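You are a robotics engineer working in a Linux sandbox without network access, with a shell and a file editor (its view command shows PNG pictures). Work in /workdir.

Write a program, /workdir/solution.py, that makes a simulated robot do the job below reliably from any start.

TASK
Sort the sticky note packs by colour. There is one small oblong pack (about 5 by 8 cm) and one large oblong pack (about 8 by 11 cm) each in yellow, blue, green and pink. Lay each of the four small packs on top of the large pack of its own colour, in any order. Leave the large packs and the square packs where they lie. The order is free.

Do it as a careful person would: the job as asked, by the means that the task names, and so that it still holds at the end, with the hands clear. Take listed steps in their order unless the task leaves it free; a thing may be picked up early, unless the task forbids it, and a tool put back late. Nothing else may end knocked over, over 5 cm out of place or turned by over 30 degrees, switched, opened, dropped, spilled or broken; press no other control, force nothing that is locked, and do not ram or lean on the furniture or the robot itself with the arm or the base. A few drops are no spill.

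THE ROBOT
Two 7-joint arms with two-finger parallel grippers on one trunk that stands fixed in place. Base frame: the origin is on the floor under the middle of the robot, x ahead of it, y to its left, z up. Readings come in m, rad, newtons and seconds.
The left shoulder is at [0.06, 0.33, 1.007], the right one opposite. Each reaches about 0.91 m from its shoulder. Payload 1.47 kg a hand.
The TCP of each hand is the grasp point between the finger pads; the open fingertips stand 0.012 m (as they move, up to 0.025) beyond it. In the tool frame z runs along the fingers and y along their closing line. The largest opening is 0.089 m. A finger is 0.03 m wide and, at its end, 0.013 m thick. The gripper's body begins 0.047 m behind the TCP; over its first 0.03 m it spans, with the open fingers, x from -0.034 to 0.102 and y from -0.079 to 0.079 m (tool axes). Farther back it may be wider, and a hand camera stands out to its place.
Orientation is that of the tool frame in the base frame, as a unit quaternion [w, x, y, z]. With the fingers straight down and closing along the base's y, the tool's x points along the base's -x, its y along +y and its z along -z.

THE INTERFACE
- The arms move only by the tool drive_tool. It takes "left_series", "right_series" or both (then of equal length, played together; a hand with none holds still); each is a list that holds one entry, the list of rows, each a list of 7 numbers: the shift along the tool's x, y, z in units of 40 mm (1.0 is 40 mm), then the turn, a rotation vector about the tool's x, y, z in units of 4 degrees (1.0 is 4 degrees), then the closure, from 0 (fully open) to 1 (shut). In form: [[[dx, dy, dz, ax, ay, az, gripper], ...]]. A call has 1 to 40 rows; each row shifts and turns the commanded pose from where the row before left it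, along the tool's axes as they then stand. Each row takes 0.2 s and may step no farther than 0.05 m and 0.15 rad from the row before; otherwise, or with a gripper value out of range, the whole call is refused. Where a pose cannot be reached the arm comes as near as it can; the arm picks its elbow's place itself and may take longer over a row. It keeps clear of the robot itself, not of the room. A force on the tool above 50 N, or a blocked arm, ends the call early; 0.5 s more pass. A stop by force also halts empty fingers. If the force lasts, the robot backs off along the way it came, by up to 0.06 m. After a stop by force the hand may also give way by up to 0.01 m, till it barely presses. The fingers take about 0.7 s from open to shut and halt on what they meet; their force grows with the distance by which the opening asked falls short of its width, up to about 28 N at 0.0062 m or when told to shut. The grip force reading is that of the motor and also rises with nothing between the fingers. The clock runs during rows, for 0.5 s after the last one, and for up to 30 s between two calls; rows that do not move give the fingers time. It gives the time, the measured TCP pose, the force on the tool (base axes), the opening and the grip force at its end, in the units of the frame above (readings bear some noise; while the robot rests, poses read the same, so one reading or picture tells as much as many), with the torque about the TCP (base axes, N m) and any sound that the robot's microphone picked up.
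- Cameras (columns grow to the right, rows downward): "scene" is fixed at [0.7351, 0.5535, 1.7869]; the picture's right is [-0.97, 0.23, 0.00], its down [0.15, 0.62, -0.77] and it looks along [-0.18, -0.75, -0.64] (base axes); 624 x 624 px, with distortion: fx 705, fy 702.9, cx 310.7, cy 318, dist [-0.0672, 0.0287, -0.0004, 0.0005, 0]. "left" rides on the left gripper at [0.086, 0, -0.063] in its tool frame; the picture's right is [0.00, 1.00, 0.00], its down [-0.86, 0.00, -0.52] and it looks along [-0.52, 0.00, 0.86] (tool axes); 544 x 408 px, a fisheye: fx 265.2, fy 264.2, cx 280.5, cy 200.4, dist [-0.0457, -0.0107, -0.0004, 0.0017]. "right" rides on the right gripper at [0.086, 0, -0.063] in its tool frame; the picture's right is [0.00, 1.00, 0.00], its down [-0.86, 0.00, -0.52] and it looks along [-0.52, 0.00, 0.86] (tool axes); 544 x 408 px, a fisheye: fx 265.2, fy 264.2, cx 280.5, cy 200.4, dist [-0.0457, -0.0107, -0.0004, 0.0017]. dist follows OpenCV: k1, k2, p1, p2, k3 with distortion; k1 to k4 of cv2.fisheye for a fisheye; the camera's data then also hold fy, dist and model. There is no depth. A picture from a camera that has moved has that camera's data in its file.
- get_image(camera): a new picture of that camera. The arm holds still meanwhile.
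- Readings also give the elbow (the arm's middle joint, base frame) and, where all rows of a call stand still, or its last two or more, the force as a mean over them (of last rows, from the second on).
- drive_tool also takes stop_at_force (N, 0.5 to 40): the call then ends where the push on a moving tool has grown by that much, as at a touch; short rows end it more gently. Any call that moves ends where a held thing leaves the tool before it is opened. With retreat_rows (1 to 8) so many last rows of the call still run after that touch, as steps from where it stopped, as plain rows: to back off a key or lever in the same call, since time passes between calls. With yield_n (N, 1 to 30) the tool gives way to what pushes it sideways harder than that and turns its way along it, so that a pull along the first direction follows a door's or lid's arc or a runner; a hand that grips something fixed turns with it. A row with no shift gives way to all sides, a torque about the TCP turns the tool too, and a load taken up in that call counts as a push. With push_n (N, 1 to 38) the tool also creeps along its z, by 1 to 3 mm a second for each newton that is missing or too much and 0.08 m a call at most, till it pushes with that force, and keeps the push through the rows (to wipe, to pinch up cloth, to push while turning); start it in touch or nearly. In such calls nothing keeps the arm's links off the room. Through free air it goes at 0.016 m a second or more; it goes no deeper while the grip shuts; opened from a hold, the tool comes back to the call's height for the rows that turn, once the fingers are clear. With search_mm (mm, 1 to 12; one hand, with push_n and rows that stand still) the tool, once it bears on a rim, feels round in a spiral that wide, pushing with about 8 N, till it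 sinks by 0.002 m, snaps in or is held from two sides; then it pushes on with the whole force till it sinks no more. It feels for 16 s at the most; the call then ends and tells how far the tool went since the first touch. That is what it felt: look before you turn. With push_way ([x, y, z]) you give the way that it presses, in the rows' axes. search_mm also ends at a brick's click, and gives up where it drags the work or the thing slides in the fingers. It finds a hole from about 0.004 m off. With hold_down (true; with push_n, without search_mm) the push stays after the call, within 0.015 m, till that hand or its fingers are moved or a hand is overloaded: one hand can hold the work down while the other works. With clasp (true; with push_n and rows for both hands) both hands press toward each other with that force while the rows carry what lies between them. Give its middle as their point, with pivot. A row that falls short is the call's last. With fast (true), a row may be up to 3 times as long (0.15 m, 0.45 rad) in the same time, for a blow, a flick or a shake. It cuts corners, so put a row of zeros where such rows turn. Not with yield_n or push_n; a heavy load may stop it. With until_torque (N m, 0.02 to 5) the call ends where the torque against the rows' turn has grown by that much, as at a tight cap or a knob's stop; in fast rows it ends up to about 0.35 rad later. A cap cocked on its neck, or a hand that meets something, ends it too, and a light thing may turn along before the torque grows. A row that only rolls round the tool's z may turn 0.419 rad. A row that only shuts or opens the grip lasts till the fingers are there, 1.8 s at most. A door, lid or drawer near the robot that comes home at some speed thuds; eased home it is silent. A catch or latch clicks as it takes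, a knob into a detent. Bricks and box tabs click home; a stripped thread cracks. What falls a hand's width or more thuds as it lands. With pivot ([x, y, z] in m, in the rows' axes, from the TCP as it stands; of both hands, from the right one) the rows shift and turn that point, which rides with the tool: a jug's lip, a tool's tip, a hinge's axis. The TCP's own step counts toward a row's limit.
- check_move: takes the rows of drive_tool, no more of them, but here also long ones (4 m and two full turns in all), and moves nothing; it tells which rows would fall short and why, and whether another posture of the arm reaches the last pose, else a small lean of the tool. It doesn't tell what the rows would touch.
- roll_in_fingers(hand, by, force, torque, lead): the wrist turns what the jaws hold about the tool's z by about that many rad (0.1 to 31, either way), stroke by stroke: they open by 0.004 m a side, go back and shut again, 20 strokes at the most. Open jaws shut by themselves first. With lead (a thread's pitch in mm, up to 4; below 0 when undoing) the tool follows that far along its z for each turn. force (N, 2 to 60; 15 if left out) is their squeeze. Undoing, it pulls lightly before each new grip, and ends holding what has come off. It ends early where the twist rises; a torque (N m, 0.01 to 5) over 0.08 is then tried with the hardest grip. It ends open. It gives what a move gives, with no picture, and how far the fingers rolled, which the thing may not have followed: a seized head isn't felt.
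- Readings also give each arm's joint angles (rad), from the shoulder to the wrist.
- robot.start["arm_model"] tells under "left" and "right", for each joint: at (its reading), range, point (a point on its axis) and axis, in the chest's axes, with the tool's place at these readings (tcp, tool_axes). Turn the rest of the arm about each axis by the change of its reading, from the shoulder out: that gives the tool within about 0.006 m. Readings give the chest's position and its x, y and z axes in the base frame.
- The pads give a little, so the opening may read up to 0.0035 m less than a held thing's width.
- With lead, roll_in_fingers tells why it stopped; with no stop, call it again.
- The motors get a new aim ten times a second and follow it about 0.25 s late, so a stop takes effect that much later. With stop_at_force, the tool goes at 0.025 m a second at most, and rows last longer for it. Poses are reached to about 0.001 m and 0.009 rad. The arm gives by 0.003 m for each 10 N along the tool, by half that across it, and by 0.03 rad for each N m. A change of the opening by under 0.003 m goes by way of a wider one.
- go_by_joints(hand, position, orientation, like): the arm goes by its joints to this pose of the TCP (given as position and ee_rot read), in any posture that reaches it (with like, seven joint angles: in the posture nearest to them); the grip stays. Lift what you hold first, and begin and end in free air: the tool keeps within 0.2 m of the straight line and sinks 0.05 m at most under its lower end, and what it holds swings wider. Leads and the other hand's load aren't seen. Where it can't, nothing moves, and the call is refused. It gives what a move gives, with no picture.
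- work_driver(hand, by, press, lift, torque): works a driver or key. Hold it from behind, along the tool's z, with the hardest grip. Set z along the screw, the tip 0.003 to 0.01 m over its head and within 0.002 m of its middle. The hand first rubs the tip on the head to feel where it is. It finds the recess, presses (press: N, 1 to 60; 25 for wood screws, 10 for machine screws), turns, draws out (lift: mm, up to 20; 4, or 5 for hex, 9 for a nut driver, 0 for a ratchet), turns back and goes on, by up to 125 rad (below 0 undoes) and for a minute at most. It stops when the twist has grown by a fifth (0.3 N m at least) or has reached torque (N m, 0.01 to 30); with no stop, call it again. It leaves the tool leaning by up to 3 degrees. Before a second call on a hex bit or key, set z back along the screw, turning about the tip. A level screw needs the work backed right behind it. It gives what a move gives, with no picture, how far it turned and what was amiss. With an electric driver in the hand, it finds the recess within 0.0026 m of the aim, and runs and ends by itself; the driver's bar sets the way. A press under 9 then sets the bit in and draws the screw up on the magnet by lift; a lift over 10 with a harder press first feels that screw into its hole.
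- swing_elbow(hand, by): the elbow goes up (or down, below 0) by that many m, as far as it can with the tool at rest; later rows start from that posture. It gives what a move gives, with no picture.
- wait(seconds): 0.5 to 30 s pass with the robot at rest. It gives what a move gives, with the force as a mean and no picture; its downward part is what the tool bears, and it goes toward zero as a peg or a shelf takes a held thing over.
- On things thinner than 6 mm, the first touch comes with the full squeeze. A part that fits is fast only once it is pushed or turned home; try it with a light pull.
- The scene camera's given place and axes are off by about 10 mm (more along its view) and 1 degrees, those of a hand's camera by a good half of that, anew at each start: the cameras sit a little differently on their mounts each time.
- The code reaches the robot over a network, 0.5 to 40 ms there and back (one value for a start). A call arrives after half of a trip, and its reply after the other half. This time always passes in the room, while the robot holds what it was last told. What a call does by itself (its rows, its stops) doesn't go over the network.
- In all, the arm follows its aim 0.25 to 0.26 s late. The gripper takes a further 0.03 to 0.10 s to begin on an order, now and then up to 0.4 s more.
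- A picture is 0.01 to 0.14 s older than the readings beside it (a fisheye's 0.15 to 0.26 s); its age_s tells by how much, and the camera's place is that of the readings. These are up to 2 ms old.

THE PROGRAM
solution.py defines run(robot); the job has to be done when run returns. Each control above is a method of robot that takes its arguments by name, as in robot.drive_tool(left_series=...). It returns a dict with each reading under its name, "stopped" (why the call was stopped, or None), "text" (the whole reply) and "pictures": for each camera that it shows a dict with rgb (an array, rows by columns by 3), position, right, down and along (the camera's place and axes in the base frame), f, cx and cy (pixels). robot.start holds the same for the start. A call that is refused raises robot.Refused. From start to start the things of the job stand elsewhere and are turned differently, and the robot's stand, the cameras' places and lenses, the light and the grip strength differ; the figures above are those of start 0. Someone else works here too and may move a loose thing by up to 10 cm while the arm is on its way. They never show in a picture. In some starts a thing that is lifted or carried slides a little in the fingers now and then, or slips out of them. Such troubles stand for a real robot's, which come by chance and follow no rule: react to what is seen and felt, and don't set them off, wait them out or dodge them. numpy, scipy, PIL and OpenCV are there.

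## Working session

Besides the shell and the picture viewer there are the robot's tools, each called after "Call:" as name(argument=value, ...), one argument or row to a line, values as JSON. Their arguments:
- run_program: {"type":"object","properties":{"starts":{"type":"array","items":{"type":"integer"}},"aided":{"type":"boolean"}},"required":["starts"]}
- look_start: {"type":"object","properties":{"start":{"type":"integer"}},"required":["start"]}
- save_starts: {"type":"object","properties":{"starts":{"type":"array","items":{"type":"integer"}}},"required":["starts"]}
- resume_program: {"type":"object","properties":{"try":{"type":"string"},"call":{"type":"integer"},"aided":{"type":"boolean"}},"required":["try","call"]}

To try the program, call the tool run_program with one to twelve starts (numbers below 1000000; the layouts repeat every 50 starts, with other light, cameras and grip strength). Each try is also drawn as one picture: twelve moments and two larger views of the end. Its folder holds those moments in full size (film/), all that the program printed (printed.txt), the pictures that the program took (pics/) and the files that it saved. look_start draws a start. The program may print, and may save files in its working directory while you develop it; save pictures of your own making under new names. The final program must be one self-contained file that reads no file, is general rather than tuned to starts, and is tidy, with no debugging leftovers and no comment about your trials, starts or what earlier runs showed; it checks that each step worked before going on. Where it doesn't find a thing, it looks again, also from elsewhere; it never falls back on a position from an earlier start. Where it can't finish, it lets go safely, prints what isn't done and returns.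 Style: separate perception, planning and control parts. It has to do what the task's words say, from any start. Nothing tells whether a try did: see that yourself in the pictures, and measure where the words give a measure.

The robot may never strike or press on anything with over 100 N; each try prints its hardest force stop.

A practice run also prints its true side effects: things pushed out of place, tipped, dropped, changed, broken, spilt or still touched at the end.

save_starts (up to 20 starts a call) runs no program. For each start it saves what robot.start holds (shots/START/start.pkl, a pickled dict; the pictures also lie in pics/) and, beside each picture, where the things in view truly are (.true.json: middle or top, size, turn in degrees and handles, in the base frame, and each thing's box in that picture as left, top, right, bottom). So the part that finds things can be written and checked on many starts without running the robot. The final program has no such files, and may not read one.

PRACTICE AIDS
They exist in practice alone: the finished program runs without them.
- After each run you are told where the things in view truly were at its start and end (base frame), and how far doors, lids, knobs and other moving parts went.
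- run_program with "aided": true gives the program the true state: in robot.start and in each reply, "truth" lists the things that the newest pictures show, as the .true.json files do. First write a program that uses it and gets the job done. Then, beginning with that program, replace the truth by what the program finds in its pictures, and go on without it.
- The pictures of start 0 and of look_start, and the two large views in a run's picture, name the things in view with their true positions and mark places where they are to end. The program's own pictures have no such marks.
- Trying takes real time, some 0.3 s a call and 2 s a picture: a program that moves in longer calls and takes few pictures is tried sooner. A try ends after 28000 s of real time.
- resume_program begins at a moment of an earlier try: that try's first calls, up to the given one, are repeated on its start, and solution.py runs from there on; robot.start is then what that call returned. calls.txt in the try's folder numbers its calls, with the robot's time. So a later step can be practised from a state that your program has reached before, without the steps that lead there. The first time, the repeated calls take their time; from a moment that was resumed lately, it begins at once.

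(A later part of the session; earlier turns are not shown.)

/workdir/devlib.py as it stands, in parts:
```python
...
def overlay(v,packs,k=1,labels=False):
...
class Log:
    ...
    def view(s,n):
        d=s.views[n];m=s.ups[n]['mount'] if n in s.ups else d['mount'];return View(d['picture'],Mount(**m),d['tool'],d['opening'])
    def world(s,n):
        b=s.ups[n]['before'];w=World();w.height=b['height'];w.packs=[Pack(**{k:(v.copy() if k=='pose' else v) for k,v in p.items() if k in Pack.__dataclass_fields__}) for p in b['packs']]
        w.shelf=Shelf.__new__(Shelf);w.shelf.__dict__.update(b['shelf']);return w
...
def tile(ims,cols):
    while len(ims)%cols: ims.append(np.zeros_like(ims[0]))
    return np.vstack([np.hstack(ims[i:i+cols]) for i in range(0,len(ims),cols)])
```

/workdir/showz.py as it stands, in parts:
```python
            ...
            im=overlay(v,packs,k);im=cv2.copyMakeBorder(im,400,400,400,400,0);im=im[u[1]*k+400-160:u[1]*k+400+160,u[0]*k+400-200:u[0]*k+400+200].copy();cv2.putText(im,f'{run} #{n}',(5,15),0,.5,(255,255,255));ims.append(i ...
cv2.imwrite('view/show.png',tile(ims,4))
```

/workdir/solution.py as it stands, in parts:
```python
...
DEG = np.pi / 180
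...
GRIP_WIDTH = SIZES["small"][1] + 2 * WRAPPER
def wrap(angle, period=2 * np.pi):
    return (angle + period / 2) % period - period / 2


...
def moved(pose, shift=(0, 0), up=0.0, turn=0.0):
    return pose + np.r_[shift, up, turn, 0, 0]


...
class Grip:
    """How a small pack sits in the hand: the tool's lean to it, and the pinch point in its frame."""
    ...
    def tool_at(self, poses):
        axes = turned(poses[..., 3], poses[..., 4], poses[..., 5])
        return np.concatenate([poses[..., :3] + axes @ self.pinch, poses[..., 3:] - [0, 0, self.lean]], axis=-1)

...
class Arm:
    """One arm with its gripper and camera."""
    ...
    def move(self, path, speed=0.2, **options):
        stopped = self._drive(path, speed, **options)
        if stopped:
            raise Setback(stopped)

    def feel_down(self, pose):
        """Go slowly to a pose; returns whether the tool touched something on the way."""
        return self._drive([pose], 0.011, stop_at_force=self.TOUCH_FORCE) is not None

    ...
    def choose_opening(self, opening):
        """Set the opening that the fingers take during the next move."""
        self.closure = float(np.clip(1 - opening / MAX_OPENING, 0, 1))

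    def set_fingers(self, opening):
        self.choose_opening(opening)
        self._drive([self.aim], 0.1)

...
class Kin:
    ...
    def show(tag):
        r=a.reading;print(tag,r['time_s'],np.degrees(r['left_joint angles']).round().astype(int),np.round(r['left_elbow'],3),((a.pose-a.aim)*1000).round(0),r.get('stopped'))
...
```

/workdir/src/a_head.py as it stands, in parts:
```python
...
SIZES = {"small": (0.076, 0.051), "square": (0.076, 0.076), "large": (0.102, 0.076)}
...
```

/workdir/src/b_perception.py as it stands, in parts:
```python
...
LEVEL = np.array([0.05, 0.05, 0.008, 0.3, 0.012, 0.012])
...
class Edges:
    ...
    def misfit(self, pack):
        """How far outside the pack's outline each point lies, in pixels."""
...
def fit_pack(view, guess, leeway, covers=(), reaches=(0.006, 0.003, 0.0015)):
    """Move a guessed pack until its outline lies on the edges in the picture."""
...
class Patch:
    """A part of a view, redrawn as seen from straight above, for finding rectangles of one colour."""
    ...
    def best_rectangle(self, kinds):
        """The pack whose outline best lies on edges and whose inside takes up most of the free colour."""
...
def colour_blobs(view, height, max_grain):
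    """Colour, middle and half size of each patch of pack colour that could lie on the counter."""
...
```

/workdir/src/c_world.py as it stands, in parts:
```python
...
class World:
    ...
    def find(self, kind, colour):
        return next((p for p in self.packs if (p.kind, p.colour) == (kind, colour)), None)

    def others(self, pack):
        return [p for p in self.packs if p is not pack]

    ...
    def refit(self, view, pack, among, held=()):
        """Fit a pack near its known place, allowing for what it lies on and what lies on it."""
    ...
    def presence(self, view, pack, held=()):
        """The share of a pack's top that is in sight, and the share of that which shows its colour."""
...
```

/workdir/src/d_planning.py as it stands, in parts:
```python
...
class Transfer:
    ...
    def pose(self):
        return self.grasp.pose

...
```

```bash
cd /workdir && cat > t_dbg.py <<'EOF'
from devlib import *
ims=[]
def rep(v,f,w):
    e=f.edges;m=e.misfit(f.pack)
    print('  ',f.pack.kind,f.pack.colour,f.pack.pose.round(3),'agr%.2f'%f.agreement,f.firm,f.complete,'vis',e.visible,[m[e.sides==k].round(1).tolist() for k in range(4)],w.presence(v,f.pack))
for run,n,c in (('008_start1',22,'yellow'),('008_start1',14,'green'),('008_start25',14,'green'),('008_start26',15,'green')):
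    lg=Log(run);v=lg.view(n);w=lg.world(n);p=w.find('small',c);print(run,n,p.pose.round(3),w.presence(v,p))
    f=w.refit(v,p,w.others(p));rep(v,f,w);ims.append(overlay(v,[f.pack],labels=True))
lg=Log('008_start17')
for n in (6,12):
    v=lg.view(6);w=lg.world(6)
    for colour, middle, half in colour_blobs(v,.93,.0026):
        if colour=='pink':
            pa=Patch(v,colour,middle,.93,max(half+.03,.085));pa.free &= (np.abs(pa.points - middle)[..., :2] < half + 0.01).all(axis=2);g=pa.best_rectangle(SIZES);print(middle,half,g)
            if g: rep(v,fit_pack(v,g,LEVEL),w)
    ims.append(overlay(v,[],labels=True));break
cv2.imwrite('view/show.png',tile(ims,3))
EOF
python3 t_dbg.py
```

```text
008_start1 22 [ 0.431  0.594  0.932  0.359  0.003 -0.001] (np.float64(1.0), np.float64(1.0))
   small yellow [ 0.43   0.593  0.93   0.362 -0.    -0.   ] agr0.93 True True vis [10 10 10 10] [[-0.2, 0.3, 0.7, 0.5, 0.4, 0.1, 0.1, 0.3, 0.4, 0.1], [0.2, 0.2, 0.1, 0.2, 0.3, 0.3, 0.3, 0.3, 0.3, 0.0], [0.1, 0.8, 0.2, 0.2, 0.7, 0.4, 0.3, 0.2, 0.5, -0.1], [0.8, 0.8, 0.8, 0.8, 0.9, 1.3, 2.4, 0.5, 0.6]] (np.float64(0.0), np.float64(0.0))
008_start1 14 [ 7.08e-01  6.61e-01  9.33e-01  2.82e+00  1.00e-02 -1.00e-03] (np.float64(1.0), np.float64(1.0))
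   small green [ 0.708  0.66   0.93   2.826 -0.     0.   ] agr0.90 True True vis [10 10 10 10] [[0.5, 0.4, 0.0, 0.1, 0.4, 0.2, 0.3, 0.5, 1.3, 1.7], [-0.0, -0.0, -0.0, 0.0, 0.1, 0.1, 0.2, 0.3, 0.3, 0.3], [-0.1, 0.8, 0.8, 0.6, 0.4, 0.2, 0.1, 1.0, 0.9, 0.4], [0.5, 1.5, 2.6, 0.8, 0.5, 0.6, 0.9, -0.8, -0.4, -0.2]] (np.float64(0.0), np.float64(0.0))
008_start25 14 [ 0.659 -0.71   0.931  0.006 -0.003  0.006] (np.float64(1.0), np.float64(1.0))
   small green [ 0.659 -0.711  0.928  0.016 -0.    -0.   ] agr0.97 True True vis [10 10 10 10] [[-0.1, 0.4, 0.1, 0.3, 0.3, -0.0, 0.0, 0.4, 0.5, 0.3], [-0.5, 0.0, 0.2, -0.1, -0.0, 0.0, 0.2, 0.2, -0.0, -0.1], [-0.0, 0.3, 0.2, 0.1, 0.0, 0.3, 0.5, 0.3, 0.1, 0.2], [0.2, 0.1, 0.3, 0.4, 1.1, 2.0, -0.3, -0.2, -0.3, -0.3]] (np.float64(0.0), np.float64(0.0))
008_start26 15 [ 0.908 -0.341  0.93   0.319 -0.    -0.   ] (np.float64(1.0), np.float64(0.8765432098765432))
   small green [ 0.91  -0.34   0.93   0.209  0.     0.   ] agr0.10 False False vis [10 10 10 10] [[0.1, -3.3], [0.2, -1.5, -0.2, 4.4], [0.1], [-1.9]] (np.float64(1.0), np.float64(0.8271604938271605))
[ 0.43116196 -0.68417163  0.93      ] 0.05176992314871931 Pack(colour='pink', kind='square', pose=array([ 0.42907799, -0.68201361,  0.93      ,  0.76794487,  0.        ,
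        0.        ]), grain=inf)
   square pink [ 0.425 -0.686  0.932  0.725  0.001 -0.001] agr0.96 True False vis [ 8  0  9 10] [[0.2, 0.1, 0.1, -0.1, -0.1, -0.1, 0.1, -0.1], [], [-0.1, -0.1, -0.2, -0.2, 0.0, -0.0, 0.7, 0.0, 0.7], [0.1, 0.2, -0.2, 0.1, 0.1, 0.1, -0.2, -0.2, -0.2, 1.5]] (np.float64(0.7777777777777778), np.float64(1.0))
[ 0.32704362 -0.89215793  0.93      ] 0.026882823510950365 None
[ 0.49441489 -0.75521764  0.93      ] 0.0630800647615325 Pack(colour='pink', kind='large', pose=array([ 0.49441489, -0.75521764,  0.93      ,  0.6981317 ,  0.        ,
        0.        ]), grain=inf)
   large pink [ 0.494 -0.755  0.93   0.719 -0.006 -0.014] agr1.00 True True vis [10 10 10 10] [[0.2, 0.2, -0.2, 0.4, 0.4, 0.4, 0.4, -0.0, 0.1, 0.1], [0.0, -0.2, -0.3, -0.0, -0.0, -0.1, -0.2, -0.2, -0.3, -0.3], [0.3, 0.1, 0.2, 0.2, 0.1, 0.2, 0.2, 0.1, 0.2, 0.1], [0.1, -0.1, -0.4, -0.3, -0.3, -0.5, -0.4, -0.4, 0.3, 0.3]] (np.float64(1.0), np.float64(1.0))
```

```bash
cd /workdir && cat src/[a-e]_*.py > solution.py && cat >> solution.py <<'EOF'

def run(robot):
    np.set_printoptions(linewidth=200,suppress=True)
    a=Arm(robot,'left')
    def true(near):
        T=robot.get_image(camera='left')['truth']
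        T=[t for t in T if 'sticky' in t['name']]
        return min([t for t in T if t['name'].startswith('small')],key=lambda t:np.hypot(*(np.array(t['centre'][:2])-near))),T
    def trial(xy,yaw,z,tw,lean,off,tilt=0):
        pose=np.array([*xy,z,yaw*DEG,0,tilt*DEG]);g=Grip(lean*DEG,np.array([off,0,-.009]));p=g.tool_at(pose);p[3]+=tw*DEG
        a.choose_opening(.086);a.move([moved(p,up=.06)]);a.move([moved(p,up=.014)],.06)
        t=a.feel_down(moved(p,up=-.006));a.move([moved(a.aim,up=.0008)],.02)
        a.set_fingers(GRIP_WIDTH-.025);o=a.opening;f=a.reading['left_ft_force'];t1,_=true(xy)
        a.move([moved(a.aim,up=.03)],.08);t2,_=true(xy);o2=a.opening
        a.move([moved(a.aim,(-.03,-.02))],.16);a.move([moved(a.aim,(.03,.02))],.16);t3,_=true(xy)
        print(f'tw{tw} L{lean} off{off} touch{t} tool{p[3]/DEG:.0f} open {o} {o2} {a.opening} f{f}',*[f"| {t['centre']} {t['yaw']} {t['tilt']}" for t in (t1,t2,t3)])
        a.move([moved(a.aim,up=-.022,turn=-tw*DEG)],.05);a.feel_down(moved(a.aim,up=-.012));a.set_fingers(.08);a.move([moved(a.aim,up=.06)],.1)
        t,T=true(xy);return np.array(t['centre'][:2]),t['yaw']
    xy,yaw=np.array([.385,.588]),11
    a.move([np.array([.42,.5,1.1,10*DEG,0,-30*DEG])])
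    for tw,lean,off in ((10,40,0),(-15,50,0),(20,50,0),(-25,45,0),(15,55,-.02),(-20,55,.008),(20,30,0)):
        xy,yaw=trial(xy,wrap(yaw-10,180)+10,.93,tw,lean,off)
    a.move([np.array([.66,.53,1.05,0,0,-45*DEG])])
    trial(np.array([.749,.517]),-18,.938,18,55,-.012,-6)
    print([(t['centre'],t['yaw']) for t in true(np.array([.7,.5]))[1] if 'square' in t['name']])
EOF
```

```text
(no output)
```

Call:
run_program(
  starts=[3],
  aided=true,
)

```text
start 3: the program ran to its end; ended at 126 s after 131 calls; force stops 0; side effects: none; picture: runs/010_start3/film.png
truly, at the start (base frame, m): small sticky note pack middle [0.385, 0.588, 0.925], turned 11.0 degrees; large sticky note pack middle [0.737, 0.393, 0.925], turned -84.0 degrees; small sticky note pack middle [0.749, 0.516, 0.933], turned -18.0 degrees; large sticky note pack middle [0.738, 0.272, 0.925], turned -86.0 degrees; small sticky note pack middle [0.743, 0.617, 0.925], turned -4.0 degrees; large sticky note pack middle [0.736, 0.138, 0.925], turned -93.0 degrees; small sticky note pack middle [0.243, 0.644, 0.925], turned 124.0 degrees; large sticky note pack middle [0.732, 0.019, 0.925], turned -94.0 degrees; square sticky note pack middle [0.438, 0.709, 0.925], turned -73.0 degrees; square sticky note pack middle [0.565, 0.149, 0.925], turned -94.0 degrees; square sticky note pack middle [0.419, 0.832, 0.925], turned -111.0 degrees; square sticky note pack middle [0.691, 0.55, 0.925], turned -105.0 degrees; face mask pouch middle [0.586, -0.188, 1.003], turned -94.0 degrees; square sticky note pack middle [0.635, 0.019, 0.925], turned -93.0 degrees; face mask pouch middle [0.637, -0.171, 0.998], turned -92.0 degrees; square sticky note pack middle [0.633, 0.267,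 0.925], turned -81.0 degrees
truly, at the end (base frame, m): small sticky note pack middle [0.366, 0.62, 0.925], turned -6.0 degrees; large sticky note pack middle [0.737, 0.393, 0.925], turned -84.0 degrees; small sticky note pack middle [0.753, 0.514, 0.933], turned -18.0 degrees; large sticky note pack middle [0.738, 0.272, 0.925], turned -86.0 degrees; small sticky note pack middle [0.743, 0.617, 0.925], turned -4.0 degrees; large sticky note pack middle [0.736, 0.138, 0.925], turned -93.0 degrees; small sticky note pack middle [0.243, 0.644, 0.925], turned 124.0 degrees; large sticky note pack middle [0.732, 0.019, 0.925], turned -94.0 degrees; square sticky note pack middle [0.7, 0.535, 0.925], turned -105.0 degrees; square sticky note pack middle [0.633, 0.267, 0.925], turned -81.0 degrees; lid middle [0.57, 0.57, 0.72], turned -90.0 degrees; lid middle [0.56, 0.485, 0.722], turned -100.0 degrees; lid middle [0.57, 0.64, 0.72], turned -80.0 degrees; peanut butter jar middle [0.65, 0.58, 0.685], turned -100.0 degrees; square sticky note pack middle [0.438, 0.709, 0.925], turned -73.0 degrees; honey jar middle [0.642, 0.485, 0.678], turned -84.0 degrees
tw10 L40 off0 touchTrue tool21 open 0.0301 0.0297 0.0297 f[-0.5, 2.2, 9.5] | [0.358, 0.621, 0.925] -9.0 0 | [0.357, 0.618, 0.925] -10.0 0 | [0.357, 0.618, 0.925] -10.0 0
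tw-15 L50 off0 touchFalse tool-24 open 0.0543 0.0543 0.0543 f[-2.7, -2.5, 9.8] | [0.358, 0.619, 0.925] -22.0 0 | [0.358, 0.618, 0.951] -22.0 0 | [0.358, 0.618, 0.95] -22.0 0
tw20 L50 off0 touchFalse tool13 open 0.0542 0.0542 0.0542 f[-2.2, -1.1, 7.8] | [0.36, 0.62, 0.925] 13.0 0 | [0.359, 0.619, 0.951] 13.0 0 | [0.36, 0.618, 0.951] 13.0 0
tw-25 L45 off0 touchFalse tool-32 open 0.0541 0.0541 0.0541 f[-1.8, -0.4, 9.7] | [0.359, 0.619, 0.925] -30.0 0 | [0.36, 0.618, 0.951] -30.0 0 | [0.36, 0.619, 0.951] -30.0 0
tw15 L55 off-0.02 touchFalse tool10 open 0.054 0.054 0.054 f[-3.2, -2.6, 8.9] | [0.364, 0.626, 0.925] 10.0 0 | [0.365, 0.625, 0.951] 10.0 0 | [0.365, 0.625, 0.951] 10.0 0
tw-20 L55 off0.008 touchFalse tool-25 open 0.0546 0.0546 0.0546 f[-3.6, -0.8, 8.7] | [0.369, 0.62, 0.925] -27.0 0 | [0.369, 0.619, 0.951] -27.0 0 | [0.37, 0.62, 0.951] -27.0 0
tw20 L30 off0 touchFalse tool13 open 0.0546 0.0546 0.0546 f[-1.7, -0.4, 6.5] | [0.367, 0.619, 0.925] 14.0 0 | [0.367, 0.618, 0.951] 14.0 0 | [0.367, 0.618, 0.951] 14.0 0
tw18 L55 off-0.012 touchTrue tool0 open 0.0545 0.0545 0.0545 f[-2.5, 0.0, 5.1] | [0.759, 0.518, 0.933] -1.0 6 | [0.759, 0.516, 0.959] -1.0 6 | [0.759, 0.517, 0.959] -1.0 6
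[([0.7, 0.535, 0.925], -105.0), ([0.633, 0.267, 0.925], -81.0), ([0.438, 0.709, 0.925], -73.0)]
```

```bash
cd /workdir && grep -v "> next_step" runs/008_start14/trace.txt | awk '$1>=40 && $1<=190' | grep -v -e "< look" -e "changed by" -e "> desc" -e "> pick" -e "> release" | cut -c1-230 | head -75
```

```text
  42.4 c26   update view#6 n=14 smb:1/-1/-0 sqb:485/0/-8 sqp:721/0/-20 sqg:574/0/-21 lag:2/0/0 lay:1/0/-0 lab:4/0/-1 lap:3/0/-0
  42.4 c26   update view#7 n=14 smb:1/3/0 smy:2/0/-0 sqb:485/0/-8 sqy:299/0/-32 lay:1/0/-0 lab:4/0/-1 smg:4/0/0
  42.4 c26   update view#8 n=14 smp:3/0/-0 sqp:4/0/-0 smy:2/0/-0 sqg:4/0/-0
  42.4 c26  < survey None cpu18
  42.4 c26  > sort(pink)
  42.4 c26   < next_step Transfer(left L35 p[ 0.  0. -9.] op0.078 c0.4 [0.459 0.453 0.9211|94 -0 -35] spot=[0.712 0.145 0.9301|20 0 0])
  42.4 c26   > travel(left, [0.462 0.418 0.9761|94 0 -35], 0.0890)
  50.3 c30   update view#9 n=14 sqp:4/0/-0 smp:3/0/0 sqg:4/0/-0
  50.3 c30   < next_step Transfer(left L35 p[ 0.  0. -9.] op0.078 c0.4 [0.459 0.453 0.9211|94 0 -35] spot=[0.712 0.145 0.9301|20 0 0])
  56.0 c33    < descend -0.0011
  58.9 c36   > carry(left, [0.712 0.145 0.9301|20 0 0])
  63.5 c38   > look_in_hand(left, pink)
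  64.5 c40    update view#10 n=13 sqb:2/0/0 lag:2/0/0 lay:1/0/-0 lab:4/0/-1 smp:3/0/-0
  64.5 c40   > lay_down(left, pink, [0.712 0.145 0.9301|20 0 0])
  70.5 c45   < next_step Transfer(right L45 p[-8.  0. -9.] op0.078 c0.8 [0.704 0.143 0.9211|20 0 -45] spot=None)
  70.5 c45   > park(left)
  70.5 c45    > travel(left, [0.386 0.482 1.2101|25 0 -15], 0.0890)
  74.5 c47   > calibrate(right)
  74.5 c47    > travel(right, [0.667 -0.027 1.0923|84 0 -35], 0.0890)
  79.1 c51    > travel(right, [0.768 0.006 1.0598|-6 0 -40], 0.0890)
  83.5 c55    > travel(right, [0.682 -0.057 1.1180|24 0 -48], 0.0890)
  86.4 c59   < calibrate [view#11 view#12 view#13] cpu9
  86.4 c59   > travel(right, [0.671 0.131 0.9761|20 0 -45], 0.0890)
  98.1 c63   update view#14 n=14 sqb:2/0/0 sqg:4/0/0 sqy:4/0/-0 smy:2/0/-0 smp:2/0/-0 lag:4/0/0 lab:4/0/-1 lay:1/0/-0
  98.1 c63   < next_step Transfer(right L45 p[-8.  0. -9.] op0.078 c0.8 [0.704 0.141 0.9211|20 0 -45] spot=None)
 106.5 c69   > bring_to_large(right, pink)
 106.5 c69    > carry(right, [0.882 -0.184 0.9401|-14 0 0])
 109.4 c71    > look_in_hand(right, pink)
 110.5 c73     update view#15 n=13 lag:1/0/0 lap:4/0/-0 lab:4/0/-1 smp:3/-0/-0
 110.5 c73   < bring_to_large [0.883 -0.185 0.9401|-14 0 0]
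 110.5 c73   > lay_down(right, pink, [0.883 -0.185 0.9401|-14 0 0])
 117.2 c78   > check_stack(pink)
 117.2 c78    > look_at([ 0.883 -0.185], 0.2000, aside=0.0900)
 117.2 c78     > travel(right, [0.816 -0.107 0.9923|10 0 -35], 0.0890)
 119.9 c82    update view#16 n=14 smp:1/2/0 lag:1/0/0 lap:4/0/-0 sqb:2/0/0 lab:4/0/-1 lay:1/0/-0
 119.9 c82   < check_stack True
 119.9 c82  < sort True cpu14
 119.9 c82  > sort(green)
 119.9 c82   < next_step Transfer(left L55 p[ 8.   0.  -8.5] op0.078 c1.6 [0.905 0.417 0.9214|-4 0 -54] spot=None)
 119.9 c82   > park(right)
 119.9 c82    > travel(right, [0.386 -0.482 1.2101|-25 0 -15], 0.0890)
 124.0 c84   > travel(left, [0.870 0.419 0.9764|-4 0 -54], 0.0890)
 129.5 c88   update view#17 n=14 lay:1/0/-0 smg:3/1/0
 129.5 c88   < next_step Transfer(left L55 p[ 8.  0. -9.] op0.078 c1.4 [0.904 0.417 0.9219|-4 -1 -55] spot=None)
 134.3 c91    < descend 0.0023
 138.3 c94   > bring_to_large(left, green)
 138.3 c94    > carry(left, [0.860 -0.053 0.9401|-18 0 0])
 141.9 c96    > look_in_hand(left, green)
 142.9 c98     update view#18 n=13 smp:1/2/0 sqb:1/0/0 lag:2/0/0 sqp:3/0/-0 lap:4/0/-0 lab:5/0/-1 lay:1/0/-0 smg:2/4/-1
 142.9 c98   < bring_to_large [0.859 -0.053 0.9401|-18 0 0]
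 142.9 c98   > lay_down(left, green, [0.859 -0.053 0.9401|-18 0 0])
 142.9 c99    ! check: left hand would fall short: row 3, 4 (row 3: joint 1 at its end (1 is at the shoulder); short by 0.017 m and 0.0 rad; another posture of the arm reaches the last pose)
 142.9 c99   < lay_down RAISED no clear way to the pack's place
 142.9 c99   > set_down_nearby(left, green)
 148.4 c102  < next_step Transfer(right L50 p[ 0.  0. -9.] op0.078 c0.3 [0.753 -0.019 0.9311|-18 -0 -50] spot=None)
 148.4 c102  > park(left)
 148.4 c102   > travel(left, [0.386 0.482 1.2101|25 0 -15], 0.0890)
 152.8 c104  > travel(right, [0.720 -0.008 0.9861|-18 0 -50], 0.0890)
 158.3 c108  update view#19 n=14 smp:1/2/0 smg:3/1/0 sqp:6/0/-0 lap:4/0/-0 sqb:3/0/0 lag:2/0/0 lab:4/0/-1 lay:1/0/-0
 158.3 c108  < next_step Transfer(right L50 p[ 0.  0. -9.] op0.078 c0.3 [0.754 -0.021 0.9322|-18 1 -51] spot=None)
 167.3 c114  > bring_to_large(right, green)
 167.3 c114   > carry(right, [0.859 -0.053 0.9401|22 0 0])
 170.0 c116   > look_in_hand(right, green)
 171.0 c118    update view#20 n=13 smp:1/2/0 sqp:5/0/-0 sqb:3/0/0 lap:4/0/-0 lab:5/0/-1 lag:2/0/0 smg:3/1/0
 171.0 c118  < bring_to_large [0.860 -0.054 0.9402|22 0 0]
 171.0 c118  > lay_down(right, green, [0.860 -0.054 0.9402|22 0 0])
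 178.7 c123  > check_stack(green)
 178.7 c123   > look_at([ 0.86  -0.054], 0.2000, aside=0.0900)
 178.7 c123    > travel(right, [0.796 0.013 0.9923|19 0 -35], 0.0890)
 181.7 c127   update view#21 n=14 smp:1/2/0 smg:3/1/-1 sqb:2/0/0 lab:4/0/-1 lap:4/0/-0 lay:1/0/-0
 181.7 c127  < check_stack True
 181.7 c127 < sort True cpu4
 181.7 c127 > sort(blue)
 181.7 c127  < next_step Transfer(left L55 p[-8.  0. -9.] op0.078 c0.7 [0.890 0.320 0.9334|-18 1 -48] spot=None)
 181.7 c127  > park(right)
```

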